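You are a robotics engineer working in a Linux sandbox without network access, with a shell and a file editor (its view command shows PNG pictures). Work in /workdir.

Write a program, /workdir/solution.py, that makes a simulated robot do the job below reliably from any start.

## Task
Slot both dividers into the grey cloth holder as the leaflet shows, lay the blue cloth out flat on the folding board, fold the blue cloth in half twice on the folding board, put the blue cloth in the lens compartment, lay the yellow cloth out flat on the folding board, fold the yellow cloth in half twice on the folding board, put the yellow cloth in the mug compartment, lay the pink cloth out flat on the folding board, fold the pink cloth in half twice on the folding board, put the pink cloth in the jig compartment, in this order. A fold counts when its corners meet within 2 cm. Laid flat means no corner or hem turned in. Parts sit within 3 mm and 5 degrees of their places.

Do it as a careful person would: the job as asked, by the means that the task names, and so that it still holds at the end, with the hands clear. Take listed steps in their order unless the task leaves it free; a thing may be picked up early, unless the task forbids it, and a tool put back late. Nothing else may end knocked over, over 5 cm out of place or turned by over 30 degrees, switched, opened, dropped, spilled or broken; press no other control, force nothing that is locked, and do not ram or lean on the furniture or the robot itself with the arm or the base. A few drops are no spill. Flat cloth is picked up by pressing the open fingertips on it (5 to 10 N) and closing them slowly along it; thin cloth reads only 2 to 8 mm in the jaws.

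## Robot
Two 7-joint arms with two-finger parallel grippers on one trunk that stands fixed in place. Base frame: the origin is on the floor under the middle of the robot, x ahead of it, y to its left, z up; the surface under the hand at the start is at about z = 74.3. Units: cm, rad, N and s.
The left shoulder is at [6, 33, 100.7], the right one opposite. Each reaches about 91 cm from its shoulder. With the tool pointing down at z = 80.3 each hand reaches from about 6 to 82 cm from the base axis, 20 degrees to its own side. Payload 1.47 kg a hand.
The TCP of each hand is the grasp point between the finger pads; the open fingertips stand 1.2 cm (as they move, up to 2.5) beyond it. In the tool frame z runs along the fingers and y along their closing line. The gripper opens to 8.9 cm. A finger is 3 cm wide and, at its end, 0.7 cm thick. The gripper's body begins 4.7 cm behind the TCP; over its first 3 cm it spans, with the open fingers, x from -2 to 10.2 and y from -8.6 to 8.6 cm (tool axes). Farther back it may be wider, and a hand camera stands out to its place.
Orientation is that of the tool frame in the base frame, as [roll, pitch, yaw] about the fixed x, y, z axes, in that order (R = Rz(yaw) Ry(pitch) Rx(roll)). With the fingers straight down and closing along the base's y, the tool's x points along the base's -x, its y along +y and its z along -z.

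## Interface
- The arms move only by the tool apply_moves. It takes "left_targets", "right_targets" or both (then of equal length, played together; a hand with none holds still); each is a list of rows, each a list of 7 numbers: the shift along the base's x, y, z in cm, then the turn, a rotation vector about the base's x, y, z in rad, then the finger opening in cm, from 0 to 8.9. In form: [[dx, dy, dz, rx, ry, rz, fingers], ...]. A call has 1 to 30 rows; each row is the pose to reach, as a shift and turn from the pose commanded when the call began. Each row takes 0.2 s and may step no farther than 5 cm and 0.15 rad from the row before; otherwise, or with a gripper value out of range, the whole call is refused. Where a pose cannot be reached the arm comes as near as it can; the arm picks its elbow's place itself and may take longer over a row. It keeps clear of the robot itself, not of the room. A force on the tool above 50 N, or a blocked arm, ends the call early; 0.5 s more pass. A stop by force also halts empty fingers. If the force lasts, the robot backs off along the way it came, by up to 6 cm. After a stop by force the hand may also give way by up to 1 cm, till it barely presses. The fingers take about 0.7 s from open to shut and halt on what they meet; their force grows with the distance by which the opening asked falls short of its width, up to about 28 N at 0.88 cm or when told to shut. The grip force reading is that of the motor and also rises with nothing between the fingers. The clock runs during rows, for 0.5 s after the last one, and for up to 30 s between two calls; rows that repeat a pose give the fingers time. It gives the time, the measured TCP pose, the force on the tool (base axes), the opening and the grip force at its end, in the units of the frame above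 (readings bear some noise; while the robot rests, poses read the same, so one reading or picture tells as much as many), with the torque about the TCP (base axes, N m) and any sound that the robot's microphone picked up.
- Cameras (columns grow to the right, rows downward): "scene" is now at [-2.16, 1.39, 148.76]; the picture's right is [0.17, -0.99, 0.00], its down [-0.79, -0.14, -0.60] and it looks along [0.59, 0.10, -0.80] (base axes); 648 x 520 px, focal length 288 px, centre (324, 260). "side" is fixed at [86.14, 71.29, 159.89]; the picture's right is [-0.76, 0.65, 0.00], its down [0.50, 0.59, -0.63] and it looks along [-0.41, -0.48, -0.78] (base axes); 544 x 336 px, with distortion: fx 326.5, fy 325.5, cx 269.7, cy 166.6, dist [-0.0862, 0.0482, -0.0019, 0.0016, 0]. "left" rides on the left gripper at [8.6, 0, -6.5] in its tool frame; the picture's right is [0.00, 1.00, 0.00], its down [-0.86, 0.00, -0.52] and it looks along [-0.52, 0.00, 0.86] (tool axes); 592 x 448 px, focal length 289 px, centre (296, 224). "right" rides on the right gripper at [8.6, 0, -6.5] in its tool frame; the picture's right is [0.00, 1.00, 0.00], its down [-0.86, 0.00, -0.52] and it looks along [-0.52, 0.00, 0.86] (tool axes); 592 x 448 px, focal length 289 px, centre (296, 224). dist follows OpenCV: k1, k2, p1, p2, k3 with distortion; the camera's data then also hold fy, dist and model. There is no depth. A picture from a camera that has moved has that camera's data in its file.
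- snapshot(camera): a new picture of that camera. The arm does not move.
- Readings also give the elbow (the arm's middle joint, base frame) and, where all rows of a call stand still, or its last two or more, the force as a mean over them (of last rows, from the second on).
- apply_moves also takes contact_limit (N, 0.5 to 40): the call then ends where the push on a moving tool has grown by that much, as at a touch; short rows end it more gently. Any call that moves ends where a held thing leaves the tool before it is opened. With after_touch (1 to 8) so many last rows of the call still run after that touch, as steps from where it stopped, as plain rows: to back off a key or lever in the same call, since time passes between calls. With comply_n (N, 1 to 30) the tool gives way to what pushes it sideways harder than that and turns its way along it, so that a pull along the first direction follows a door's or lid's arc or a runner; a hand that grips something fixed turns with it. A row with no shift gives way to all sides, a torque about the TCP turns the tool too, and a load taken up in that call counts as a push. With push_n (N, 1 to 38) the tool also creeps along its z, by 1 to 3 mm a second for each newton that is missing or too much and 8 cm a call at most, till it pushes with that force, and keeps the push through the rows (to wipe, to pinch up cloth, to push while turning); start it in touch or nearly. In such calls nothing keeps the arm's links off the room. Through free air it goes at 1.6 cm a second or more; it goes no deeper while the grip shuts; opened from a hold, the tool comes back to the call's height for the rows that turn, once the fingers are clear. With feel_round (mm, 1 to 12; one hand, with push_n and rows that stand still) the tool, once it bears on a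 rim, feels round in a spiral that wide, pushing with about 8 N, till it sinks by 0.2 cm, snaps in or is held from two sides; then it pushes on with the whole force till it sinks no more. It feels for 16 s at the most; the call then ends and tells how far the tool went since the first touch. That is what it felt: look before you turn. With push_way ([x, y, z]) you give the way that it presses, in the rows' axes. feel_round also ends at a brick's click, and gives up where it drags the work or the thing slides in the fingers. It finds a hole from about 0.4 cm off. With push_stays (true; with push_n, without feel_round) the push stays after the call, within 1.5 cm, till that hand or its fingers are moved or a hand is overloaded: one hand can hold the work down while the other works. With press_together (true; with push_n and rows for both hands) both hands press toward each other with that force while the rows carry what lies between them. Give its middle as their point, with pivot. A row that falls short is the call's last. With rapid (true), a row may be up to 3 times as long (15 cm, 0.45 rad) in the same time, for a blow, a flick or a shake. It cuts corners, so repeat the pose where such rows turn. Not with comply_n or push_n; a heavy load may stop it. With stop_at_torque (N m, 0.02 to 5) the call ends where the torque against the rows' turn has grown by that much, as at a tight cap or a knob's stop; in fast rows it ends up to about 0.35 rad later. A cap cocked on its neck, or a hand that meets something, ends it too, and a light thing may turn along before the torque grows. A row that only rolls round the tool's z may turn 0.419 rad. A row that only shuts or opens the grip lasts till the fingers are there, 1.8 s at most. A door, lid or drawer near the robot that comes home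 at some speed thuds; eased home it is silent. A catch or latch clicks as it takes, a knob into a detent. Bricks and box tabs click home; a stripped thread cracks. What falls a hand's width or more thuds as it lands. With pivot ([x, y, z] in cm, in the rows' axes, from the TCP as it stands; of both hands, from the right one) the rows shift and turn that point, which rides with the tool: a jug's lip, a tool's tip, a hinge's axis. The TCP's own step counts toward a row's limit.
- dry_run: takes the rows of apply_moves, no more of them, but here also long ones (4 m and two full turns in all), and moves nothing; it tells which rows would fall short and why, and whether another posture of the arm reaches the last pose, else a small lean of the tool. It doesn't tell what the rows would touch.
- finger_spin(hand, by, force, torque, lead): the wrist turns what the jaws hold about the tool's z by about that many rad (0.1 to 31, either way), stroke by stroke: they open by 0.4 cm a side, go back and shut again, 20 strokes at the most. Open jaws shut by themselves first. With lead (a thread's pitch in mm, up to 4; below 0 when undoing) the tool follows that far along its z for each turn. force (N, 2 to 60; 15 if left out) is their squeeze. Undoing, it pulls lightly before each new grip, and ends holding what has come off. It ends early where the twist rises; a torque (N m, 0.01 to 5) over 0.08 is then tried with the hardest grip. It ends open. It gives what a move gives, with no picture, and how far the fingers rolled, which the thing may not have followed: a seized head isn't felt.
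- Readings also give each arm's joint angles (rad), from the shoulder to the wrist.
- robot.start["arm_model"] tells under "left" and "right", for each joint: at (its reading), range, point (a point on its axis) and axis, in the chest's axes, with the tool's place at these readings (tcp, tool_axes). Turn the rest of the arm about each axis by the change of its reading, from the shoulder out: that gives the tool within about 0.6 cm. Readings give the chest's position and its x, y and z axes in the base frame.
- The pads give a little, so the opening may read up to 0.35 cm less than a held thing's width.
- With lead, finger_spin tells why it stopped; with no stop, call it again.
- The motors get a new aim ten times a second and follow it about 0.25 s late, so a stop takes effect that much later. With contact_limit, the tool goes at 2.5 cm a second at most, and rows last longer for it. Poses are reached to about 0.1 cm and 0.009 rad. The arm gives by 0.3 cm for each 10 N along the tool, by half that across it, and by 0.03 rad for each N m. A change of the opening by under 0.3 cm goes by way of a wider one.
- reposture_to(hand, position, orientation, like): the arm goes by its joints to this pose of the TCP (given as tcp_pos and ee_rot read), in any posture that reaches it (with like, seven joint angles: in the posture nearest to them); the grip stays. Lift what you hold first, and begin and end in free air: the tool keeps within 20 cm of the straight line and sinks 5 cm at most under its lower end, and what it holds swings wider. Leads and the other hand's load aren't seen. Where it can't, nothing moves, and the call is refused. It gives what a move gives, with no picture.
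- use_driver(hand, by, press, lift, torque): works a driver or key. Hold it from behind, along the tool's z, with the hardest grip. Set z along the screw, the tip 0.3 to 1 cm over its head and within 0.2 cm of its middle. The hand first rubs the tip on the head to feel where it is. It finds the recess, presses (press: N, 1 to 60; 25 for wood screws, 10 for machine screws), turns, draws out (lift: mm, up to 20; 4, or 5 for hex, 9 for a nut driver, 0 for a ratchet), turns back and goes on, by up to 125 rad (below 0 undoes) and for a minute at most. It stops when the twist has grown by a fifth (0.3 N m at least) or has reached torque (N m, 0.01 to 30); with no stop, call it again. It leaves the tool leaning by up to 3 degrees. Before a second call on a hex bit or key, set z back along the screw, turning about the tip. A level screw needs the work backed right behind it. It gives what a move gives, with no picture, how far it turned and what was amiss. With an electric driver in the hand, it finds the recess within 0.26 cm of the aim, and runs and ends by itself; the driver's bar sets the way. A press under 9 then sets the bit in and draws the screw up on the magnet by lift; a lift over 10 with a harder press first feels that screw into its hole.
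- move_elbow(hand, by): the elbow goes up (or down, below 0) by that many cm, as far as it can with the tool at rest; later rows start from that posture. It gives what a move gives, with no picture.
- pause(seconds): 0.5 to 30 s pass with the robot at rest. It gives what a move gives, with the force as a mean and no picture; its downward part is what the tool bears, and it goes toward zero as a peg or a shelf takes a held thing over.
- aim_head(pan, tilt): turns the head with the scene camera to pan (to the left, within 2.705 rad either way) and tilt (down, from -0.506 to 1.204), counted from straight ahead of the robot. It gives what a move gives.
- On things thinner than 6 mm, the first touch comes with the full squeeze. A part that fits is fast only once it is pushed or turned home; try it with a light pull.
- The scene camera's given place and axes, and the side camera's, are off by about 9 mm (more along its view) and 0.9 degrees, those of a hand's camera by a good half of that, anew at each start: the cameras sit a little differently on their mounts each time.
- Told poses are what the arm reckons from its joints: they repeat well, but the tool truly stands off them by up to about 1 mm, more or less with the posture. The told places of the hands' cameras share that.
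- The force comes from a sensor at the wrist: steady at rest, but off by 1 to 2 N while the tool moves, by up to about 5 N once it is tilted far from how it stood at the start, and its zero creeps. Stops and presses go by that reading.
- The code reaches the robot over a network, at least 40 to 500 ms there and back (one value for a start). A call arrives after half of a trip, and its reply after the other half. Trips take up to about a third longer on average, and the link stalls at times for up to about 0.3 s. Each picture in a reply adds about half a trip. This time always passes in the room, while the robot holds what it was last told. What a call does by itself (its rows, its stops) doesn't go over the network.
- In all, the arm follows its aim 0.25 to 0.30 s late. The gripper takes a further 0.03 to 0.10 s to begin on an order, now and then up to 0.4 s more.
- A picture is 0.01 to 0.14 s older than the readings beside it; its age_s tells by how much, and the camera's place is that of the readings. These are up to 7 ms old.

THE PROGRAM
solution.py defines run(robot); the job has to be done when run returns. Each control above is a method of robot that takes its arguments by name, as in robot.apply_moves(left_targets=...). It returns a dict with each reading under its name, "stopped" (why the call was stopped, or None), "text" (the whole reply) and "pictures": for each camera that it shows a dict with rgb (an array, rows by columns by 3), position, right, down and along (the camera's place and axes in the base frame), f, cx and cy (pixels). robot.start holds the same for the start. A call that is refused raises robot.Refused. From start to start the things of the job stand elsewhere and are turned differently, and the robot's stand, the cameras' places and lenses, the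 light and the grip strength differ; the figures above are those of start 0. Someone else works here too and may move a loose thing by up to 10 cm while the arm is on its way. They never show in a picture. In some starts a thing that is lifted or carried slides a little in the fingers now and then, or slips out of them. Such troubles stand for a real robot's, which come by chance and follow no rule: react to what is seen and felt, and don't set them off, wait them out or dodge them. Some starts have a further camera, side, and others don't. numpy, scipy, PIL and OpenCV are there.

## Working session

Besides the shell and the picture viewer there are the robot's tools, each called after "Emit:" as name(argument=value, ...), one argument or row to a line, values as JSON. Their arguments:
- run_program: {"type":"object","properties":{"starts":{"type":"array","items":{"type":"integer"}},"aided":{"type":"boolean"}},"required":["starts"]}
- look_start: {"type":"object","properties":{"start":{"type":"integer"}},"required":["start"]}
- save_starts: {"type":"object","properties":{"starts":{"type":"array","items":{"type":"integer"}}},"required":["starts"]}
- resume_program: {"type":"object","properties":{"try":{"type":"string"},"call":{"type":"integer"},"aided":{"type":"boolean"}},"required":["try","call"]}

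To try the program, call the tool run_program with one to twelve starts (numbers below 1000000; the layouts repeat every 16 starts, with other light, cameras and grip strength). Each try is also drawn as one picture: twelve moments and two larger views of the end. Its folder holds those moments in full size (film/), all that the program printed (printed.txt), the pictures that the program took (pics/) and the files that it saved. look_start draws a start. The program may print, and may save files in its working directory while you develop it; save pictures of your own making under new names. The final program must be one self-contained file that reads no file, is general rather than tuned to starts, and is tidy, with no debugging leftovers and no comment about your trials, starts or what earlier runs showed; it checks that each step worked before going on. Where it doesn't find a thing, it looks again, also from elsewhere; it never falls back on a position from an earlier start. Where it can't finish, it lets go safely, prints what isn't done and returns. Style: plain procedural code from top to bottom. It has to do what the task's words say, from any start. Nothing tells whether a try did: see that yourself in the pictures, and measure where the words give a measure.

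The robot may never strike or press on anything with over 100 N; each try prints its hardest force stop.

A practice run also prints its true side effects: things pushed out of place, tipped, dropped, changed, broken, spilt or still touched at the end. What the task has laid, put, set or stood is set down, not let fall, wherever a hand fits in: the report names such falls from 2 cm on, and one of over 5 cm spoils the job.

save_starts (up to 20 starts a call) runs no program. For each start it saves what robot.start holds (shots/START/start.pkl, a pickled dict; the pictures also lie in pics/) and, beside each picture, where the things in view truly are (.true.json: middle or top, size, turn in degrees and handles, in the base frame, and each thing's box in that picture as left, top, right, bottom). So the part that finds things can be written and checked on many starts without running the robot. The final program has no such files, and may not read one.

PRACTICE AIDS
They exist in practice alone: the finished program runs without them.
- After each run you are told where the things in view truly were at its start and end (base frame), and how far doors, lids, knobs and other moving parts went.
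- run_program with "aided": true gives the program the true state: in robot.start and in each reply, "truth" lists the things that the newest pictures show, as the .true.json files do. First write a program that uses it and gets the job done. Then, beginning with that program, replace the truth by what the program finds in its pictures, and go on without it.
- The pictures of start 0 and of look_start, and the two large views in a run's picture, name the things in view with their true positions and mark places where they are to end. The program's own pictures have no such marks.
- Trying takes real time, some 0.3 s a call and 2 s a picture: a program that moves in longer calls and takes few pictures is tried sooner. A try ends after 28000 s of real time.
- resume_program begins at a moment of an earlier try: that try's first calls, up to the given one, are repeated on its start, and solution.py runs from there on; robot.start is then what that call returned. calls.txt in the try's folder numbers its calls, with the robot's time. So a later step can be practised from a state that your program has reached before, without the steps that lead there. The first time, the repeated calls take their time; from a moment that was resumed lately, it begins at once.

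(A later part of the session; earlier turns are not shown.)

```bash
cd /workdir && cat src/50_cloth.py
```

```text
# ---------------------------------------------------------------- finding and gripping cloth

V = {"bite1": 5.25, "thick1": 0.0, "flap1": 4.4, "roll1": 0.015, "inset0": 1.5, "inset1": 1.5, "inset2": 5.5, "bite2": 2.7, "thick2": 0.25, "force2": 7,
     "flap2": 2.8, "low2": 1.2, "arc2": 0.85, "f1": "lift", "bite3": 4.0, "thick3": 0.5, "force3": 8, "inset3": 2.5,
     "stow": "diag", "iron": 0, "iron2": 0, "tries": 6, "fling": 0}


def on_board(job, xy):
    """Board coordinates of a point or of points."""
    return (np.asarray(xy)[..., :2] - job["board"][:2]) @ np.column_stack(
        [heading(job["board"][3]), heading(job["board"][3] + np.pi / 2)])


def board_point(job, x, y):
    return from_frame(job["board"], [x, y, 0])[:2]


def holder_gap(job, xy):
    """How far a point lies outside the holder."""
    return np.abs(into_frame(job["holder"], [*xy[:2], 0])[:2]).max() - HOLDER / 2


def ground(job, xy):
    """The height of the board or the table at a point."""
    return job["board"][2] if np.abs(on_board(job, xy)).max() < BOARD / 2 + 1 else job["table"]


def nearer_hand(job, xy):
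    """The hand on whose side of the board a point lies; on the board, the one that reaches it better."""
    aside = on_board(job, xy)[1]
    if abs(aside) > BOARD / 2:
        return "left" if aside > 0 else "right"
    return min(HANDS, key=lambda h: abs(np.linalg.norm(xy[:2] - job["shoulder"][h][:2]) - 47))


def seen_whole(view, outline, z):
    """True if neither the picture's border nor the open fingers cut the outline."""
    pixels = project(view, np.column_stack([outline, np.full(len(outline), z)]))
    aside, low = ((pixels - [view["cx"], view["cy"]]) / view["f"]).T
    return in_picture(view, pixels, 4).all() and not np.any((low > 0.13) & (np.abs(aside) > 0.3))


def find_cloth(job, colour, place=None, height=46.0, above=0.2):
    """The cloth's outline, from a close look at where it should be, or else wherever it is."""
    z = job["board"][2] + above

    def finder(view):
        return cloth_outline(view, colour, z)

    for _ in range(5):
        if place is None:
            park(job)
            outline = head_search(job, finder)
            if outline is None:
                outline = hand_search(job, finder, from_frame(job["board"], SEARCH_PLACES))
            if outline is None:
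                break
        else:
            hand = nearer_hand(job, place)
            park(job, [OTHER[hand]])
            view = look_at(job, hand, [*place, z], height)
            untwist(job, hand)
            outline = finder(view)
            if outline is not None and seen_whole(view, outline, z):
                others = (cloth_outline(view, other, z) for other in LABELS if other != colour)
                job["others"] = [other for other in others if other is not None]
                return outline
            height = min(height + 6, 58)
        place = None if outline is None else (outline.min(axis=0) + outline.max(axis=0)) / 2
    raise Unfinished("it is not to be seen")


def still_there(job, hand, colour, outline):
    """True if the cloth round the waiting hand lies as the outline says."""
    view = look(job, hand)
    q = job["pose"][hand]
    middle = q[:2] + heading(q[3])
    points = level_grid(middle - 6, middle + 6, job["board"][2] + 0.4, 1)
    share, seen = resample(view, cloth_share(view, colour), points)
    seen &= project(view, points)[..., 1] < view["cy"] + 0.1 * view["f"]
    depths = np.array([depth_in(outline, point) for point in points[seen]])
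    return np.sum(((share[seen] > 0.5) != (depths > 0)) & (np.abs(depths) > 1.0)) < 5


def leaning_along(job, hand, q):
    """The pose, leaning as far as the arm needs, but so that both fingertips stay at one height."""
    way = heading(q[3]) * np.sign(np.cos(q[3] - azimuth(job, hand, q)))
    leant = [changed(q, lean=q[4:6] + lean * way) for lean in np.arange(0, 0.3, 0.03)]
    return next((p for p in leant if stretch(job, hand, p) < ARM_LENGTH - 1.2), None)


def reaching(job, hand, q):
    leant = leaning_along(job, hand, q)
    return within_reach(job, hand, q) if leant is None else leant


def cloth_grip(job, hand, point, inward, bite, width):
    """The open pose whose inner finger stands by the bite inside a point of the cloth's edge."""
    xy = point + (bite - width / 2) * heading(inward)
    yaw = wrapped(inward + np.pi / 2, azimuth(job, hand, xy), np.pi)
    return pose(xy, ground(job, xy), yaw, opening=width)


def straddling(inward, opening, thick):
    """The change of a shut pose that keeps the inner finger there, on cloth this thick, and the outer one off it."""
    roll = min(thick / (opening + 0.7), 0.22, thick / 1.5)
    return np.array([*-opening / 2 * heading(inward), -roll * opening / 2, 0, *roll * heading(inward), opening])


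def work_fingers(job, hand, changes, force):
    """Go from the first of these changes of pose through the others, pressing down all the while."""
    q = job["pose"][hand]
    send(job, {hand: [row_between(q, q + change - changes[0]) for change in changes[1:]]}, push_n=force, push_way=[0, 0, -1])


def holds_cloth(job, hands):
    return all(0.02 < job["reply"][h + "_opening"] < 2.2 for h in hands)


def hover(job, grips):
    """Bring the open hands over their grips."""
    return move(job, {h: reaching(job, h, changed(q, by=(0, 0, 10))) for h, q in grips.items()}, hold=1)


def pinch(job, hand, grip, inward, thick=0.0, force=5.0):
    """Press the open fingers on the cloth and shut them; at an edge, the inner one stays."""
    widths = np.linspace(grip[6], 0, int(2 * grip[6]))
    changes = [straddling(inward, w, thick) if thick else pose((0, 0), 0, 0, opening=w) for w in widths]
    grip = reaching(job, hand, changed(grip, lean=changes[0][4:6]))
    if not move(job, {hand: changed(grip, by=(0, 0, 5.5))}):
        return False
    touch_down(job, hand, grip[2] - 1.0, step=0.4)
    work_fingers(job, hand, changes[:1] * 3 + changes, force)
    return holds_cloth(job, [hand])


def open_on_cloth(job, hand, inward, opening=4.0, roll=0.0):
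    """Pin the cloth down with the inner finger while the outer one opens away from it."""
    q = commanded(job, hand)
    move(job, {hand: changed(q, lean=q[4:6] - roll * heading(inward))})
    touch_down(job, hand, job["table"] - 0.3, force=2, step=0.25)
    changes = [pose(-w / 2 * heading(inward), roll * w / 2, 0, opening=w) for w in np.linspace(0, opening, 10)]
    work_fingers(job, hand, changes, 3)


def iron(job, hand, point, inward, inside=4.0, layers=1):
    """Stroke the hem at a point of the edge flat, from the inside out."""
    q = job["pose"][hand]
    over = reaching(job, hand, pose(point + inside * heading(inward), job["board"][2] + 4.5, wrapped(inward + np.pi / 2, q[3], np.pi)))
    move(job, {hand: [changed(q, z=max(q[2], over[2])), over]}, step=2, hold=2)
    move(job, {hand: changed(over, z=job["board"][2] + 1 + 0.3 * layers)}, step=1)
    open_on_cloth(job, hand, inward, inside + 0.5, 0.03 * layers)


def let_cloth_go(job, hands, opening=4.5):
    """Open the fingers just clear of what is under them and take the hands up."""
    rise(job, hands, job["board"][2] + 0.8)
    move(job, {h: changed(commanded(job, h), opening=max(opening, job["opening"][h])) for h in hands}, hold=3)
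    clear_cloth(job, hands)


def clear_cloth(job, hands):
    rise(job, hands, job["board"][2] + 5, step=1.5)
    rise(job, hands, job["board"][2] + 11)


# ---------------------------------------------------------------- laying a cloth out

def grab(job, hand, outline, point, depth):
    """Pinch a crumpled cloth some way inside a point of its outline. True if it is held."""
    inward = bearing(middle_of(outline) - point)
    grip = cloth_grip(job, hand, point, inward, depth + 2.5, 5.0)
    park(job, [OTHER[hand]])
    if hover(job, {hand: grip}) and pinch(job, hand, grip, inward, force=6):
        return True
    let_cloth_go(job, [hand])
    return False


def drag(job, hand, way, turn):
    """Pull the held cloth along points (x, y, height) of the board, turning the hand, and let it go."""
    yaws = job["pose"][hand][3] + turn * np.minimum(np.linspace(0, 1.5, len(way)), 1)
    points = from_frame(job["board"], way)
    if move(job, {hand: [within_reach(job, hand, pose(p, p[2], yaw)) for p, yaw in zip(points, yaws)]}, step=2.2):
        move(job, {hand: changed(commanded(job, hand), opening=4, by=unit(points[-1] - points[-2])[:2])}, hold=2)
    let_cloth_go(job, [hand])


def apart_from_others(job, point):
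    """How far a point is from the other cloths, including what may be hidden of them."""
    return min((-depth_in(cv2.convexHull(o.astype(np.float32)), point) for o in job["others"]), default=99.0)


def leading_point(job, outline, towards, attempt):
    """A point of the outline by which to pull the cloth that way: a corner if there is one, away from other cloths."""
    middle = middle_of(outline)
    choice = [(c["place"], c["flaw"]) for c in corners_of(outline)] + [(point, 1.7) for point in outline[::25]]
    costs = [flaw - 2.5 * unit(point - middle) @ unit(towards) + max(9 - apart_from_others(job, point), 0) / 2
             for point, flaw in choice]
    return choice[np.argsort(costs)[attempt // 2 % 3]][0]


def fetch_cloth(job, outline, attempt):
    """Drag a cloth from the table on to the board, which also pulls it open."""
    middle = middle_of(outline)
    hand = nearer_hand(job, middle)
    side = SIDE[hand]
    point = leading_point(job, outline, heading(job["board"][3] - side * 2.0), attempt)
    if grab(job, hand, outline, point, 2.0 + 1.5 * (attempt % 2)):
        x, y = on_board(job, job["pose"][hand])
        way = [(x, y - side, 1.2), (min(x, 6), min(y * side - 3, 18) * side, 1.2), (7, 10 * side, 1.2),
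               (7, 4 * side, 1.2), (-1, -5 * side, 1.2), (-8, -12 * side, 1.1)]
        drag(job, hand, way, wrapped(job["board"][3] - side * 2.36 - bearing(point - middle)))


def pull_open(job, outline, attempt):
    """Draw the top layer of a folded or bunched cloth over to the far side of the board."""
    middle = middle_of(outline)
    point = leading_point(job, outline, middle - job["board"][:2] + heading(2.4 * attempt), 0)
    hand = nearer_hand(job, job["board"])
    if grab(job, hand, outline, point, 3.0):
        start = on_board(job, job["pose"][hand])
        end = -12 * start / np.abs(start).max()
        drag(job, hand, [(*start * 0.8, 5), (0, 0, 11), (*end * 0.7, 5), (*end, 1.2)], 0)


def slide_cloth(job, middle, goal, turn):
    """Press two fingertips on the cloth's middle and slide and turn it on the board."""
    hand = nearer_hand(job, (middle + goal) / 2)
    park(job, [OTHER[hand]])
    turn += np.clip(turn, -0.3, 0.3)
    first = pose(middle, job["board"][2], azimuth(job, hand, middle) - turn / 2, opening=7.0)
    if hover(job, {hand: first}) and move(job, {hand: changed(commanded(job, hand), z=first[2] + 3)}):
        touch_down(job, hand, first[2] - 1.5, force=2, step=0.4)
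        last = changed(job["pose"][hand], by=(*goal - middle, 0, turn))
        move(job, {hand: last}, step=0.8, turn=0.07, push_n=3, push_way=[0, 0, -1])
    clear_cloth(job, [hand])


def edge_point(outline, first, last, inset):
    """The point of the outline that lies so far from the first corner along the edge to the last."""
    along = unit(last - first)
    return outline[(np.abs((outline - first) @ along - inset) + 0.2 * np.abs(cross(outline - first, along))).argmin()]


def paired_grips(job, points, inward, bite, width):
    """For each hand its grip at one of two points, with the cameras away from each other if the wrists allow."""
    points = sorted(points, key=lambda point: -on_board(job, point)[1])
    grips = {h: cloth_grip(job, h, p, inward, bite, width) for h, p in zip(HANDS, points)}
    twists = {}
    for hand, grip in grips.items():
        across = job["board"][3] + SIDE[hand] * np.pi / 2
        grip[3] = wrapped(grip[3], across, np.pi)
        twists[hand] = max(abs(grip[3] - azimuth(job, hand, grip)),
                           abs(across - azimuth(job, hand, board_point(job, -12, 9 * SIDE[hand]))))
    worst = max(twists, key=twists.get)
    if twists[worst] > 2.9:
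        log("@twist", rnd(twists[worst]))
    return grips


def edge_grips(job, outline, first, last, inset):
    """Both hands' grips on the edge between two corners, which run anticlockwise, and its inward direction."""
    inward = bearing(last - first) + np.pi / 2
    points = edge_point(outline, first, last, inset), edge_point(outline, last, first, inset)
    return paired_grips(job, points, inward, V["bite1"], 4.0), inward


def take_edge(job, colour, outline, grips, inward, thick, force=5.0):
    """Pinch the cloth's edge with each of the hands. Unless all of them hold it, it is let go."""
    if not (hover(job, grips) and all(still_there(job, h, colour, outline) for h in grips)):
        return False
    for hand, grip in grips.items():
        for deeper in (0.0, 0.6):
            if pinch(job, hand, changed(grip, by=deeper * (thick > 0) * heading(inward)), inward, thick, force):
                break
            rise(job, [hand], grip[2] + 5.5)
    if holds_cloth(job, grips):
        mark(job, colour, "pinched")
        return True
    for hand in grips:
        if holds_cloth(job, [hand]):
            open_on_cloth(job, hand, inward)
    let_cloth_go(job, list(grips))
    return False


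def draw_out(job, inward, apart, course):
    """Lift what both hands hold, set it square across the board and take it along a course of (x, height)."""
    turn = wrapped(job["board"][3] - inward, 0, np.pi)
    ways = {}
    for hand in HANDS:
        q = job["pose"][hand]
        points = from_frame(job["board"], [(x, SIDE[hand] * apart / 2, z) for x, z in course])
        way = [changed(q, by=(*6 * heading(inward), 12)), *(pose(p, p[2], q[3] + turn) for p in points)]
        ways[hand] = [reaching(job, hand, p) for p in way]
    if not move(job, ways, step=2.2):
        move(job, {h: ways[h][-2:] for h in HANDS}, step=2.2)


def spread(job, colour, outline, edge):
    """Lift the cloth by one edge till it hangs, and draw it out flat over the board."""
    inset = V["inset0"]
    grips, inward = edge_grips(job, outline, *edge["ends"], inset)
    if not take_edge(job, colour, outline, grips, inward, V["thick1"]):
        return
    hang = CLOTH - V["flap1"]
    end = V["flap1"] - CLOTH / 2
    apart = edge["length"] - 2 * inset
    if V["fling"]:
        draw_out(job, inward, apart, [(-4, hang + 4), (-4, hang + 4)])
        def rows(course):
            return {h: [reaching(job, h, pose(p, p[2], job["pose"][h][3])) for p in from_frame(
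                job["board"], [(x, SIDE[h] * apart / 2, z) for x, z in course])] for h in HANDS}
        move(job, rows([(4, hang + 3), (13, hang + 2), (5, hang - 5), (0, hang - 11)]), step=14, turn=0.4, rapid=True)
        mark(job, colour, "flung")
        move(job, rows([(end + 5, 5), (end, 0.9)]), step=2.2)
    else:
        draw_out(job, inward, apart, [(6, hang + 4), (17, hang + 4), (16.5, hang + 1), (9, hang - 5), (end + 5, 5), (end, 0.9)])
    mark(job, colour, "held")
    for hand in HANDS:
        open_on_cloth(job, hand, job["board"][3], roll=V["roll1"])
    rise(job, HANDS, job["board"][2] + 4.5, step=1.5)
    mark(job, colour, "laid")
    if V["iron"]:
        for hand in HANDS:
            iron(job, hand, board_point(job, -CLOTH / 2, SIDE[hand] * apart / 2), job["board"][3])
    clear_cloth(job, HANDS)


def skew(job, first, last, period=np.pi):
    """The turn that would set the line between two points across the board."""
    return wrapped(job["board"][3] + np.pi / 2 - bearing(last - first), 0, period)


def in_both_hands_reach(job, edge):
    corners = on_board(job, edge["ends"])
    return (abs(skew(job, *edge["ends"])) < 0.75 and np.abs(corners[:, 0]).max() < BOARD / 2 + 1
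            and min(apart_from_others(job, corner) for corner in edge["ends"]) > 2
            and min(holder_gap(job, corner) for corner in edge["ends"]) > 3)


def facing(job, edge):
    """1 for an edge on the far side of the cloth, -1 for one on its near side."""
    return np.sin(bearing(edge["ends"][1] - edge["ends"][0]) - job["board"][3])


def lay_out(job, colour, place):
    """Work on the cloth till it lies flat and square on the board. Its outline then."""
    centre = job["board"][:2]
    held = 0
    for attempt in range(V["tries"]):
        outline = find_cloth(job, colour, place)
        place, middle = centre, middle_of(outline)
        edge = min(edges_of(outline), default=None, key=lambda e: (
            e["flaw"] + 0.5 * (not in_both_hands_reach(job, e)) + 0.5 * max(held * facing(job, e), 0)))
        if np.abs(on_board(job, middle)).max() > BOARD / 2:
            fetch_cloth(job, outline, attempt)
        elif lies_flat(outline) and np.abs(on_board(job, outline)).max() < BOARD / 2:
            return outline
        elif edge is None:
            pull_open(job, outline, attempt)
        elif in_both_hands_reach(job, edge):
            spread(job, colour, outline, edge)
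            held = np.sign(facing(job, edge))
        else:
            turn, held = skew(job, *edge["ends"]), 0
            outward = Rotation.from_euler("z", turn).as_matrix()[:2, :2] @ (np.mean(edge["ends"], axis=0) - middle)
            slide_cloth(job, middle, board_point(job, 11 * np.sign(facing(job, edge)), 0) - outward, turn)
    raise Unfinished("it would not lie flat")


# ---------------------------------------------------------------- folding and stowing

def corner_in_view(job, hand, colour, guess, outward, above):
    """The tip of the corner that points that way near a place."""
    view = look(job, hand)
    points = level_grid(guess - 6, guess + 6, job["board"][2] + above, 10)
    covered = cv2.medianBlur(resample(view, cloth_share(view, colour), points)[0], 3) > 0.5
    found = points[covered, :2]
    return found[(found @ heading(outward)).argmax()] if len(found) else guess


def arc_to(job, hand, goal, low, arc=0.85):
    """The poses that carry a held edge over to a goal."""
    q = job["pose"][hand]
    span = goal - q[:2]
    return [reaching(job, hand, pose(
        q[:2] + span * (t / 2 + (1 - np.cos(np.pi * t)) / 4),
        q[2] + (job["board"][2] + low - q[2]) * t + arc * np.linalg.norm(span) / 2 * np.sin(np.pi * t), q[3]))
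        for t in np.linspace(0, 1, 13)[1:]]


def set_on_corners(job, colour, corners, offsets, back, low, roll, opening, above):
    """Lay what the hands hold at an offset from the corners of the layer below, and let it go there."""
    goals = {}
    for hand, guess in corners.items():
        outward = job["board"][3] + bearing(-np.sign(on_board(job, job["board"][:2] + offsets[hand])))
        seen = corner_in_view(job, hand, colour, guess, outward, above)
        V["seen_" + hand] = rnd(seen - job["board"][:2])
        goals[hand] = reaching(job, hand, pose(seen + offsets[hand], job["board"][2] + low, job["pose"][hand][3]))
    mark(job, colour, "servo")
    move(job, {h: [changed(q, by=(*1.2 * heading(back), 1.0)), q] for h, q in goals.items()}, step=1.0)
    mark(job, colour, "held")
    for hand in goals:
        open_on_cloth(job, hand, back, opening, roll)
    rise(job, list(goals), job["board"][2] + 4.5, step=1.5)
    mark(job, colour, "opened")
    return goals


def shove(job, hand, middle, along, goal, turn, opening=8.5, force=6):
    """Press two fingertips, one behind the other along a direction, on the cloth and slide and turn it."""
    park(job, [OTHER[hand]])
    yaw = wrapped(along + np.pi / 2, azimuth(job, hand, goal) - turn / 2, np.pi)
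    first = pose(middle, job["board"][2], yaw, opening=opening)
    if hover(job, {hand: first}) and move(job, {hand: changed(commanded(job, hand), z=first[2] + 3)}):
        touch_down(job, hand, first[2] - 1.5, force=2, step=0.4)
        last = changed(job["pose"][hand], by=(*goal - middle, 0, turn))
        move(job, {hand: [job["pose"][hand]] * 2 + [last]}, step=0.8, turn=0.08, push_n=force, push_way=[0, 0, -1])
    clear_cloth(job, [hand])


def scoop(job, hand, point, yaw, depth=3.0, roll=0.5, pitch=0.0):
    """Grip the cloth flat where it hangs over the table's edge: one finger lifts it from below, the other shuts on it."""
    ahead, table = heading(job["board"][3]), job["table"]
    over = job["front"] - on_board(job, point)[0]
    lean = roll * ahead + pitch * heading(job["board"][3] - np.pi / 2)

    def lower_tip_at(x, z, opening):
        return pose(point + (x + opening / 2 * np.cos(roll)) * ahead, table + z + opening / 2 * np.sin(roll), yaw, lean, opening)

    under, low = depth * np.sin(roll), -depth * np.cos(roll)
    wide = min((0.8 - low) / np.sin(roll), WIDE)
    move(job, {hand: [lower_tip_at(-1, 8, wide), lower_tip_at(-1, 2, wide)]}, hold=1)
    snap(job, [hand], "a")
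    move(job, {hand: [lower_tip_at(-0.6, -0.6, wide), lower_tip_at(under - 0.6, low, wide), lower_tip_at(under, low, wide)]}, step=0.5, contact_limit=8)
    snap(job, [hand], "b")
    move(job, {hand: [lower_tip_at(over - 0.4, 0.7, wide), lower_tip_at(over + 0.1, 1.0, wide)]}, step=0.5, contact_limit=8)
    snap(job, [hand], "c")
    move(job, {hand: lower_tip_at(over + 0.1, 1.3, 0)}, step=0.4, hold=2)
    snap(job, [hand], "d")
    return holds_cloth(job, [hand])


def edge_towards(figure, direction):
    """The figure's corners, beginning with the two of the side that faces a direction."""
    middles = (figure + np.roll(figure, -1, axis=0)) / 2
    return np.roll(figure, -(middles @ heading(direction)).argmax(), axis=0)


def fold_once(job, colour, outline):
    ahead = job["board"][3]
    a, b, c, d = edge_towards(quadrangle(outline), ahead + np.pi)
    offsets = {h: V["flap1"] * heading(ahead) - SIDE[h] * V["inset1"] * heading(ahead + np.pi / 2) for h in HANDS}
    grips, inward = edge_grips(job, outline, *((a, b) if V["f1"] == "lift" else (c, d)), V["inset1"])
    if not take_edge(job, colour, outline, grips, inward, V["thick1"]):
        return
    if V["f1"] == "lift":
        hang = CLOTH - V["flap1"]
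        apart = np.linalg.norm(a - b) - 2 * V["inset1"]
        end = V["flap1"] - 12
        draw_out(job, inward, apart, [(0, hang + 4), (-19, hang + 4), (-18.5, hang + 1), (-10, hang - 6), (hang - 15.6, 6.5),
                                      (2, hang - 14), (-1, hang - 14), (end + 4, 5)])
        corners = {h: board_point(job, -12, SIDE[h] * CLOTH / 2) for h in HANDS}
    else:
        corners = {"left": a, "right": b}
        move(job, {h: arc_to(job, h, corners[h] + offsets[h] + 4 * heading(ahead), 5, 0.7) for h in HANDS}, step=1.6)
    set_on_corners(job, colour, corners, offsets, ahead, 0.9, V["roll1"], 4.0, 0.2)
    clear_cloth(job, HANDS)


def bring_to_edge(job, colour, outline, side, aside, above):
    """Turn and slide the folded cloth till the side that faces a direction hangs over the table's edge."""
    for _ in range(4):
        figure = a, b, c, d = edge_towards(quadrangle(outline), side)
        middle, outward = figure.mean(axis=0), (a + b - c - d) / 2
        turn = wrapped(job["board"][3] + np.pi - bearing(outward))
        goal = board_point(job, job["front"] - 2.6 + np.linalg.norm(outward) / 2, aside)
        log("@edge", rnd(turn), rnd(goal - middle), rnd(on_board(job, figure), 1))
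        if abs(turn) < 0.1 and abs(on_board(job, goal)[0] - on_board(job, middle)[0]) < 0.5:
            break
        shove(job, nearer_hand(job, goal), middle, bearing(outward) + (np.linalg.norm(outward) < 20) * np.pi / 2, goal, turn)
        outline = find_cloth(job, colour, goal, 38, above)
        mark(job, colour, "shoved")
        side = job["board"][3] + np.pi
    return figure


def fold_again(job, colour, outline):
    ahead = job["board"][3]
    a, b, c, d = bring_to_edge(job, colour, outline, ahead + np.pi / 2, np.clip(on_board(job, (0, -5))[1], -8, 8), 0.4)
    inset = V["inset2"]
    if scoop(job, "left", b + inset * unit(a - b), ahead - np.pi / 2):
        mark(job, colour, "pinched")
        offset = inset * unit(d - c) - V["flap2"] * heading(ahead)
        way = arc_to(job, "left", c + offset - 4 * heading(ahead), 6.5, 0.7)
        first = job["pose"]["left"][4:6]
        move(job, {"left": [changed(q, lean=first * (1 - t)) for q, t in zip(way, np.minimum(np.linspace(0.2, 2, len(way)), 1))]}, step=1.6)
        set_on_corners(job, colour, {"left": c}, {"left": offset}, ahead + np.pi, V["low2"], 0.12, 3.0, 0.5)
    clear_cloth(job, ["left"])


def stow(job, colour, outline):
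    square = a, b, c, d = edge_towards(quadrangle(outline), job["board"][3] - np.pi / 2)
    middle = square.mean(axis=0)
    if V["stow"] == "hem":
        point, inward = d + V["inset3"] * unit(a - d), bearing(a - d) + np.pi / 2
    elif V["stow"] == "side":
        point, inward = d + V["inset3"] * unit(c - d), bearing(d - c) + np.pi / 2
    else:
        point, inward = d, bearing(middle - d)
    park(job, ["left"])
    grip = cloth_grip(job, "right", point, inward, V["bite3"], V["bite3"] + 1)
    if take_edge(job, colour, outline, {"right": grip}, inward, V["thick3"], V["force3"]):
        q = job["pose"]["right"]
        reach = 2 * (middle - point) @ heading(inward) - V["bite3"] + 1
        end = from_frame(job["holder"], LABELS[colour]) + np.append(q[:2] - middle + 0.7 * unit(middle - d), 0)
        course = [(reach, reach + 6.5), (reach, reach + 1.5), (reach / 2, reach / 2 + 1.3), (0, 1.4)]
        move(job, {"right": [changed(q, by=(*2 * heading(inward), 6)), changed(q, by=(*5 * heading(inward), reach + 6.5), lean=(0, 0)),
                             *(pose(end[:2] + x * heading(inward), end[2] + z, q[3]) for x, z in course)]}, step=1.8)
        mark(job, colour, "held")
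        open_on_cloth(job, "right", inward, 3.0, 0.06)
        clear_cloth(job, ["right"])
```

```bash
cd /workdir && cat src/20_camera.py src/30_survey.py src/45_outline.py
```

```text
# ---------------------------------------------------------------- seeing

def photo(job, camera):
    return dict(job["robot"].snapshot(camera=camera)["pictures"][camera], camera=camera)


def mounted(picture, mounts):
    """The picture with its camera's place and axes corrected for how it sits on its mount."""
    mount = mounts.get(picture["camera"], np.zeros(6))
    axes = np.column_stack([picture["right"], picture["down"], picture["along"]])
    return dict(picture, eye=picture["position"] + axes @ mount[:3],
                axes=axes @ Rotation.from_rotvec(mount[3:6]).as_matrix())


def look(job, camera):
    return mounted(photo(job, camera), job["mount"])


def project(view, points):
    local = (np.asarray(points, float) - view["eye"]) @ view["axes"]
    return local[..., :2] / np.maximum(local[..., 2:], 1e-3) * view["f"] + [view["cx"], view["cy"]] - 0.5


def rays(view, pixels):
    flat = (np.asarray(pixels, float) + 0.5 - [view["cx"], view["cy"]]) / view["f"]
    return np.concatenate([flat, np.ones_like(flat[..., :1])], axis=-1) @ view["axes"].T


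def on_level(view, pixels, z):
    way = rays(view, pixels)
    return view["eye"] + way * (z - view["eye"][2]) / way[..., 2:]


def in_picture(view, pixels, margin=2):
    size = np.array(view["rgb"].shape[1::-1])
    return np.all((pixels >= margin) & (pixels <= size - 1 - margin), axis=-1)


def level_grid(low, high, z, per_cm):
    """Points of a level rectangle, with x along the columns and y along the rows."""
    xs, ys = np.meshgrid(*(np.arange(a, b, 1 / per_cm) for a, b in zip(low, high)))
    return np.dstack([xs, ys, np.full_like(xs, z)])


def resample(view, image, points):
    """What an image of this view shows at a grid of points, and which of them it shows."""
    pixels = np.clip(project(view, points), -9, 9999).astype(np.float32)
    return cv2.remap(image, pixels[..., 0], pixels[..., 1], cv2.INTER_LINEAR), in_picture(view, pixels)


def viewing_pose(job, hand, target, height, yaw, slant):
    """A pose whose camera looks down on the target past the open fingers, as steeply as it can."""
    target = np.asarray(target, float)[:3]
    outward = heading(azimuth(job, hand, target))
    for more in np.arange(0, 0.8, 0.04):
        q = pose((0, 0), 0, yaw, 0.33 * heading(yaw) + slant + more * outward, WIDE)
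        axes = tool_axes(q)
        q[:3] = target - axes @ (height * np.array([-np.sin(0.33), 0, np.cos(0.33)]) + CAMERA_AT)
        if stretch(job, hand, q) < ARM_LENGTH - 3:
            break
    return q


def look_at(job, hand, target, height=34.0, yaw=None, slant=(0.0, 0.0)):
    ahead = azimuth(job, hand, target)
    yaw = ahead if yaw is None else wrapped(yaw, ahead)
    move(job, {hand: viewing_pose(job, hand, target, height, yaw, slant)}, hold=2)
    return look(job, hand)


def colourfulness(view, colour):
    """Per pixel, the saturation if the hue is that of the named colour, and else zero."""
    hue, spread = HUES[colour]
    hsv = cv2.cvtColor(cv2.GaussianBlur(view["rgb"].astype(np.float32), (0, 0), 0.7), cv2.COLOR_RGB2HSV)
    near = np.abs(wrapped(hsv[..., 0], hue, 360) - hue) < spread
    return hsv[..., 1] * near * (hsv[..., 2] > 20)


def patches(mask, least):
    """Outlines of a mask's patches of at least so many pixels, the largest first."""
    found = cv2.findContours(mask.astype(np.uint8), cv2.RETR_EXTERNAL, cv2.CHAIN_APPROX_NONE)[0]
    return sorted((c[:, 0] for c in found if cv2.contourArea(c) >= least), key=cv2.contourArea, reverse=True)


def middle_of(outline):
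    moments = cv2.moments(np.asarray(outline, np.float32))
    return np.array([moments["m10"], moments["m01"]]) / moments["m00"]


# ---------------------------------------------------------------- board and holder

def thin_lines(view):
    """Per pixel, how much brighter it is than a dark, grey ground close around it."""
    grey = cv2.GaussianBlur(view["rgb"].astype(np.float32).mean(axis=2), (0, 0), 0.7)
    ground = cv2.morphologyEx(grey, cv2.MORPH_OPEN, np.ones((7, 7)))
    return (grey - ground) / (ground + 10)


def find_board(view, z):
    """The folding board's frame, from its white grid, or None."""
    points = level_grid((5, -90), (100, 90), z, 4)
    lines, _ = resample(view, thin_lines(view), points)
    lines = cv2.GaussianBlur(np.minimum(lines, 0.12), (0, 0), 1.2)[::2, ::2]
    patch = level_grid((-20, -20), (20.1, 20.1), 0, 2)
    best, frame = 0.7, None
    for yaw in np.radians(np.arange(-44, 46, 2)):
        local = np.abs(into_frame(np.array([0, 0, 0, yaw]), patch.reshape(-1, 3))[:, :2])
        off = np.minimum(local, np.abs(local - GRID)).min(axis=1)
        inside = local.max(axis=1) < GRID + 1
        pattern = np.exp(-(off / 0.6) ** 2) * inside
        pattern = (pattern - pattern[inside].mean()) * inside
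        pattern = (pattern / pattern[pattern > 0].sum() / 0.04).reshape(patch.shape[:2])
        _, score, _, (i, j) = cv2.minMaxLoc(cv2.filter2D(lines, -1, pattern, borderType=cv2.BORDER_CONSTANT))
        if score > best:
            best, frame = score, np.append(points[2 * j, 2 * i], yaw)
    return frame


def board_crossings(view, frame):
    """The crossings of the board's white lines, as pairs of place on the board and pixel."""
    lines = thin_lines(view)
    across = np.arange(-0.9, 0.91, 0.03)
    along = np.concatenate([np.arange(-11.5, -1, 0.1), np.arange(1.1, 11.55, 0.1)])
    fitted = {}
    for axis, place in itertools.product((0, 1), (-GRID, 0, GRID)):
        local = np.zeros((len(along), len(across), 3))
        local[..., axis], local[..., 1 - axis] = np.meshgrid(place + across, along)
        strip, seen = resample(view, lines, from_frame(frame, local.reshape(-1, 3)).reshape(local.shape))
        strip = gaussian_filter1d(strip.reshape(-1, 7, len(across)).mean(axis=1), 2, axis=1)
        good = seen.reshape(len(strip), -1).all(axis=1) & (strip.max(axis=1) - np.median(strip, axis=1) > 0.06)
        weight = np.maximum(strip - 0.6 * strip.max(axis=1, keepdims=True), 0) + 1e-9
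        found, at = weight @ across / weight.sum(axis=1), along.reshape(-1, 7).mean(axis=1)
        for slack in (0.4, 0.15, 0.06, 0.06):
            if good.sum() < 17:
                break
            line = np.polyfit(at[good], found[good], 1)
            good &= np.abs(np.polyval(line, at) - found) < slack
        else:
            fitted[axis, place] = line + [0, place]
    pairs = []
    for x, y in itertools.product((-GRID, 0, GRID), repeat=2):
        if (0, x) in fitted and (1, y) in fitted:
            (a, b), (c, d) = fitted[0, x], fitted[1, y]
            crossing = np.append(np.linalg.solve([[1, -a], [-c, 1]], [b, d]), 0)
            pairs.append(((x, y, 0), project(view, from_frame(frame, crossing))))
    return pairs


def find_labels(view, z):
    """The middles of the coloured labels on the holder's floor that this view shows whole."""
    found = {}
    for colour in LABELS:
        for outline in patches(colourfulness(view, colour) > (0.42 if colour == "yellow" else 0.3), 60):
            if not in_picture(view, outline).all():
                continue
            hull = cv2.convexHull(on_level(view, outline, z)[:, :2].astype(np.float32))
            short, long = sorted(cv2.minAreaRect(hull)[1])
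            if abs(short - 4) < 0.9 and abs(long - 10) < 1 and cv2.contourArea(hull) > 0.85 * short * long:
                found[colour] = np.append(middle_of(hull), z)
    return found


def holder_frame(labels):
    """The holder's frame from two or three of its labels, or None if they do not fit it."""
    if len(labels) < 2:
        return None
    seen = np.array(list(labels.values()))
    own = np.array([LABELS[colour] for colour in labels])
    a, b = (own - own.mean(axis=0)) @ [1, 1j, 0], (seen - seen.mean(axis=0)) @ [1, 1j, 0]
    frame = np.array([0, 0, 0, np.angle(np.vdot(a, b))])
    frame[:3] = (seen - from_frame(frame, own)).mean(axis=0)
    return frame if np.abs(seen - from_frame(frame, own)).max() < 1.0 else None


def calibrate(job, sightings):
    """Fit both hand cameras' mounts and the frames of board and holder to all sightings."""
    def unpack(x):
        mounts = {"left": x[:6], "right": x[6:12]}
        return mounts, {"board": np.insert(x[12:15], 2, job["board"][2]), "holder": x[15:19]}

    def misfit(x):
        mounts, frames = unpack(x)
        errors = [x[:12] / np.tile([0.6, 0.6, 0.6, 0.012, 0.012, 0.012], 2) * 1.5]
        for picture, thing, pairs in sightings:
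            own, pixels = map(np.array, zip(*pairs))
            errors.append((project(mounted(picture, mounts), from_frame(frames[thing], own)) - pixels).ravel())
        return np.concatenate(errors)

    first = np.concatenate([np.zeros(12), job["board"][[0, 1, 3]], job["holder"]])
    fit = least_squares(misfit, first, loss="soft_l1", x_scale="jac")
    job["mount"], frames = unpack(fit.x)
    job.update(frames)
    return np.median(np.abs(fit.fun[12:]))


def parked(job, hand):
    """A pose that leaves the board to the other hand and in view of the head."""
    place = from_frame(job["board"], [-3, 36 * SIDE[hand], 30])
    return pose(place, place[2], azimuth(job, hand, place), opening=WIDE)


def park(job, hands=HANDS):
    ways = {h: parked(job, h) for h in hands}
    ways = {h: q for h, q in ways.items() if np.linalg.norm((q - job["pose"][h])[:3]) > 2}
    if ways:
        move(job, ways)
    for hand in hands:
        untwist(job, hand)


def head_search(job, finder):
    """What the finder makes of the head's picture, turning the head if need be, or None."""
    found = finder(look(job, "scene"))
    if found is None:
        first = job["reply"]["head pan, tilt"]
        for pan in (0.45, -0.45, 0.9, -0.9):
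            job["robot"].aim_head(pan=first[0] + pan, tilt=first[1])
            found = finder(look(job, "scene"))
            if found is not None:
                break
        job["robot"].aim_head(pan=first[0], tilt=first[1])
    return found


def hand_search(job, finder, places):
    """What the finder makes of a close look at one of these places, or None."""
    for place in places:
        hand = min(HANDS, key=lambda h: np.linalg.norm(parked(job, h)[:3] - place))
        park(job, [OTHER[hand]])
        found = finder(look_at(job, hand, place, 46))
        if found is not None:
            return found
    return None


def locate_board(job):
    def finder(view):
        return find_board(view, WORK_LEVEL)

    for _ in range(3):
        job["board"] = head_search(job, finder)
        if job["board"] is not None:
            return
        move(job, {h: changed(job["pose"][h], by=(0, 15 * SIDE[h], 0)) for h in HANDS})
    raise Unfinished("the folding board is not to be seen")


def locate_holder(job):
    def finder(view):
        return holder_frame(find_labels(view, job["board"][2]))

    job["holder"] = head_search(job, finder)
    if job["holder"] is None:
        job["holder"] = hand_search(job, finder, from_frame(job["board"], [[0, y, 0] for y in (-35, -50, 35)]))
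    if job["holder"] is None:
        raise Unfinished("the cloth holder is not to be seen")


def views_round(job, hand, frame, height):
    """Looks at a place from both sides with the hand turned alike, and from above with it turned."""
    ahead = azimuth(job, hand, frame)
    for swing, aside in ((-1.3, 0), (0, -12), (0, 12), (1.3, 0)):
        target = frame[:3] + np.append(aside * heading(ahead + np.pi / 2), 0)
        yield look_at(job, hand, target, height, ahead + swing, -0.1 * heading(ahead + swing))


def survey(job):
    """Find board and holder, feel the board's height and calibrate the hand cameras on them."""
    locate_board(job)
    park(job)
    locate_holder(job)
    sightings = []
    job["level"] = {}
    for hand in HANDS:
        park(job, [OTHER[hand]])
        for view in views_round(job, hand, job["board"], 38):
            seen = find_board(view, job["board"][2])
            if seen is not None and np.linalg.norm(seen - job["board"]) < 7:
                job["board"] = seen
                sightings.append((view, "board", board_crossings(view, seen)))
        move(job, {hand: within_reach(job, hand, pose(job["board"], job["board"][2] + 3, job["pose"][hand][3] - 0.7))})
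        touch_down(job, hand, job["board"][2] - 3, step=0.45)
        job["level"][hand] = job["pose"][hand][2]
        rise(job, [hand], job["level"][hand] + 15)
    for view in views_round(job, "right", job["holder"], 30):
        labels = find_labels(view, job["holder"][2])
        sightings.append((view, "holder", [(LABELS[c], project(view, labels[c])) for c in labels]))
    job["board"][2] = np.mean(list(job["level"].values()))
    job["table"] = job["board"][2] - BOARD_THICK
    if calibrate(job, [s for s in sightings if s[2]]) > 2:
        raise Unfinished("the views of board and holder do not agree")


# ---------------------------------------------------------------- the shape of a cloth

def cross(a, b):
    return a[..., 0] * b[..., 1] - a[..., 1] * b[..., 0]


def area_of(outline):
    return cross(outline, np.roll(outline, -1, axis=0)).sum() / 2


def depth_in(outline, point):
    """How far a point lies inside an outline; below zero outside."""
    return cv2.pointPolygonTest(outline.astype(np.float32), (float(point[0]), float(point[1])), True)


def cloth_share(view, colour):
    """Per pixel, the part of it that is covered by something of the cloth's colour."""
    sure = colourfulness(view, colour) > (0.45 if colour == "yellow" else 0.25)
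    sure = cv2.morphologyEx(sure.astype(np.uint8), cv2.MORPH_OPEN, np.ones((3, 3)))
    tint = cv2.GaussianBlur(view["rgb"].astype(np.float32), (0, 0), 0.6) @ np.float32(TINTS[colour])
    inner, outer = cv2.erode(sure, np.ones((5, 5))), 1 - cv2.dilate(sure, np.ones((7, 7)))
    high, low = (cv2.GaussianBlur(tint * part, (0, 0), 2.5) / (cv2.GaussianBlur(np.float32(part), (0, 0), 2.5) + 1e-4)
                 for part in (inner, outer))
    share = np.clip((tint - low) / np.maximum(high - low, 12), 0, 1)
    return np.where(inner | outer, inner, share).astype(np.float32)


def evenly_spaced(outline):
    """The outline, smoothed, running anticlockwise, with a point every millimetre."""
    outline = gaussian_filter1d(outline[::int(np.sign(area_of(outline)))], 1.5, axis=0, mode="wrap")
    closed = np.vstack([outline, outline[:1]])
    run = np.append(0, np.cumsum(np.linalg.norm(np.diff(closed, axis=0), axis=1)))
    return np.transpose([np.interp(np.arange(0, run[-1], 0.1), run, c) for c in closed.T])


def cloth_outline(view, colour, z):
    """The outline of the cloth as if it lay at this height, or None. Labels and table legs are too slim for it."""
    share = cloth_share(view, colour)
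    points = level_grid((5, -110), (110, 100), z, 2)
    covered = (resample(view, share, points)[0] > 0.5).astype(np.uint8)
    depth = cv2.distanceTransform(covered, cv2.DIST_L2, 5) / 2
    if depth.max() < 3.3:
        return None
    parts = cv2.connectedComponents(covered)[1]
    rough = points[(parts == parts.flat[depth.argmax()]) & (depth > 2.2), :2]
    fine = level_grid(rough.min(axis=0) - 8, rough.max(axis=0) + 8, z, 10)
    outline = patches(resample(view, share, fine)[0] > 0.5, 0)[0]
    return evenly_spaced(fine[outline[:, 1], outline[:, 0], :2])


def fitted_line(points):
    """A point on the best line through these points, its direction along them, and their scatter."""
    middle = points.mean(axis=0)
    way = np.linalg.svd(points - middle, full_matrices=False)[2][0]
    way *= np.sign((points[-1] - points[0]) @ way)
    return middle, way, np.std(cross(points - middle, way))


def stretch_of(outline, first, last):
    return outline.take(range(first, last if last > first else last + len(outline)), axis=0, mode="wrap")


def corners_of(outline):
    """The outline's corners in turn. Their flaw is 0 if sharp and square, and about 1 if doubtful."""
    before, after = outline - np.roll(outline, 25, axis=0), np.roll(outline, -25, axis=0) - outline
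    bend = gaussian_filter1d(np.arctan2(cross(before, after), (before * after).sum(axis=1)), 2, mode="wrap")
    found = []
    for i in np.flatnonzero((bend > 0.5) & (bend == maximum_filter1d(bend, 51, mode="wrap"))):
        a, into, rough_a = fitted_line(stretch_of(outline, i - 55, i - 10))
        b, out, rough_b = fitted_line(stretch_of(outline, i + 10, i + 55))
        place = a + into * cross(b - a, out) / max(cross(into, out), 0.3)
        blunt = np.linalg.norm(stretch_of(outline, i - 15, i + 15) - place, axis=1).min()
        askew = np.arctan2(cross(into, out), into @ out) - np.pi / 2
        flaw = np.linalg.norm([askew / 0.6, blunt / 1.2, rough_a / 0.35, rough_b / 0.35])
        found.append({"index": i, "place": place if blunt < 0.7 else outline[i], "flaw": min(flaw, 1.5)})
    return found


def edges_of(outline):
    """The long stretches between two corners, with a flaw that is low for a whole edge of the cloth."""
    found = []
    for first, last in itertools.permutations(corners_of(outline), 2):
        chord = last["place"] - first["place"]
        between = stretch_of(outline, first["index"], last["index"])
        bulge = np.abs(cross(between - first["place"], unit(chord))).max()
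        spare = np.linalg.norm(chord) - CLOTH
        misfit = spare / 1.5 if spare > 0 else min(-spare / 5, 0.7 - spare / 15)
        if -13 < spare and bulge < 6:
            found.append({"ends": (first["place"], last["place"]),
                          "length": min(max(len(between) / 10, CLOTH + spare), CLOTH + spare + 2, CLOTH),
                          "flaw": np.linalg.norm([first["flaw"], last["flaw"], bulge / 3, misfit])})
    return found


def quadrangle(outline):
    """The four-sided figure that fits an outline: its corners, anticlockwise."""
    box = cv2.boxPoints(cv2.minAreaRect(outline.astype(np.float32)))
    ends = sorted(np.linalg.norm(outline - corner, axis=1).argmin() for corner in box)
    sides = [stretch_of(outline, first, last) for first, last in zip(ends, np.roll(ends, -1))]
    found = []
    for before, after in zip(sides[-1:] + sides[:-1], sides):
        (a, into, _), (b, out, _) = fitted_line(before[-70:][:62]), fitted_line(after[:70][-62:])
        found.append(a + into * cross(b - a, out) / max(cross(into, out), 0.3))
    return np.array(found)


def side_lengths(figure):
    return np.linalg.norm(np.roll(figure, -1, axis=0) - figure, axis=1)


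def lies_flat(outline):
    """True if the outline is that of the whole cloth, with no corner or hem turned in."""
    square = quadrangle(outline)
    missing = max(-depth_in(outline, corner) for corner in square)
    sides = side_lengths(square)
    return area_of(outline) > 0.9 * CLOTH ** 2 and missing < 1.1 and CLOTH - 2.3 < sides.min() < sides.max() < CLOTH + 1
```

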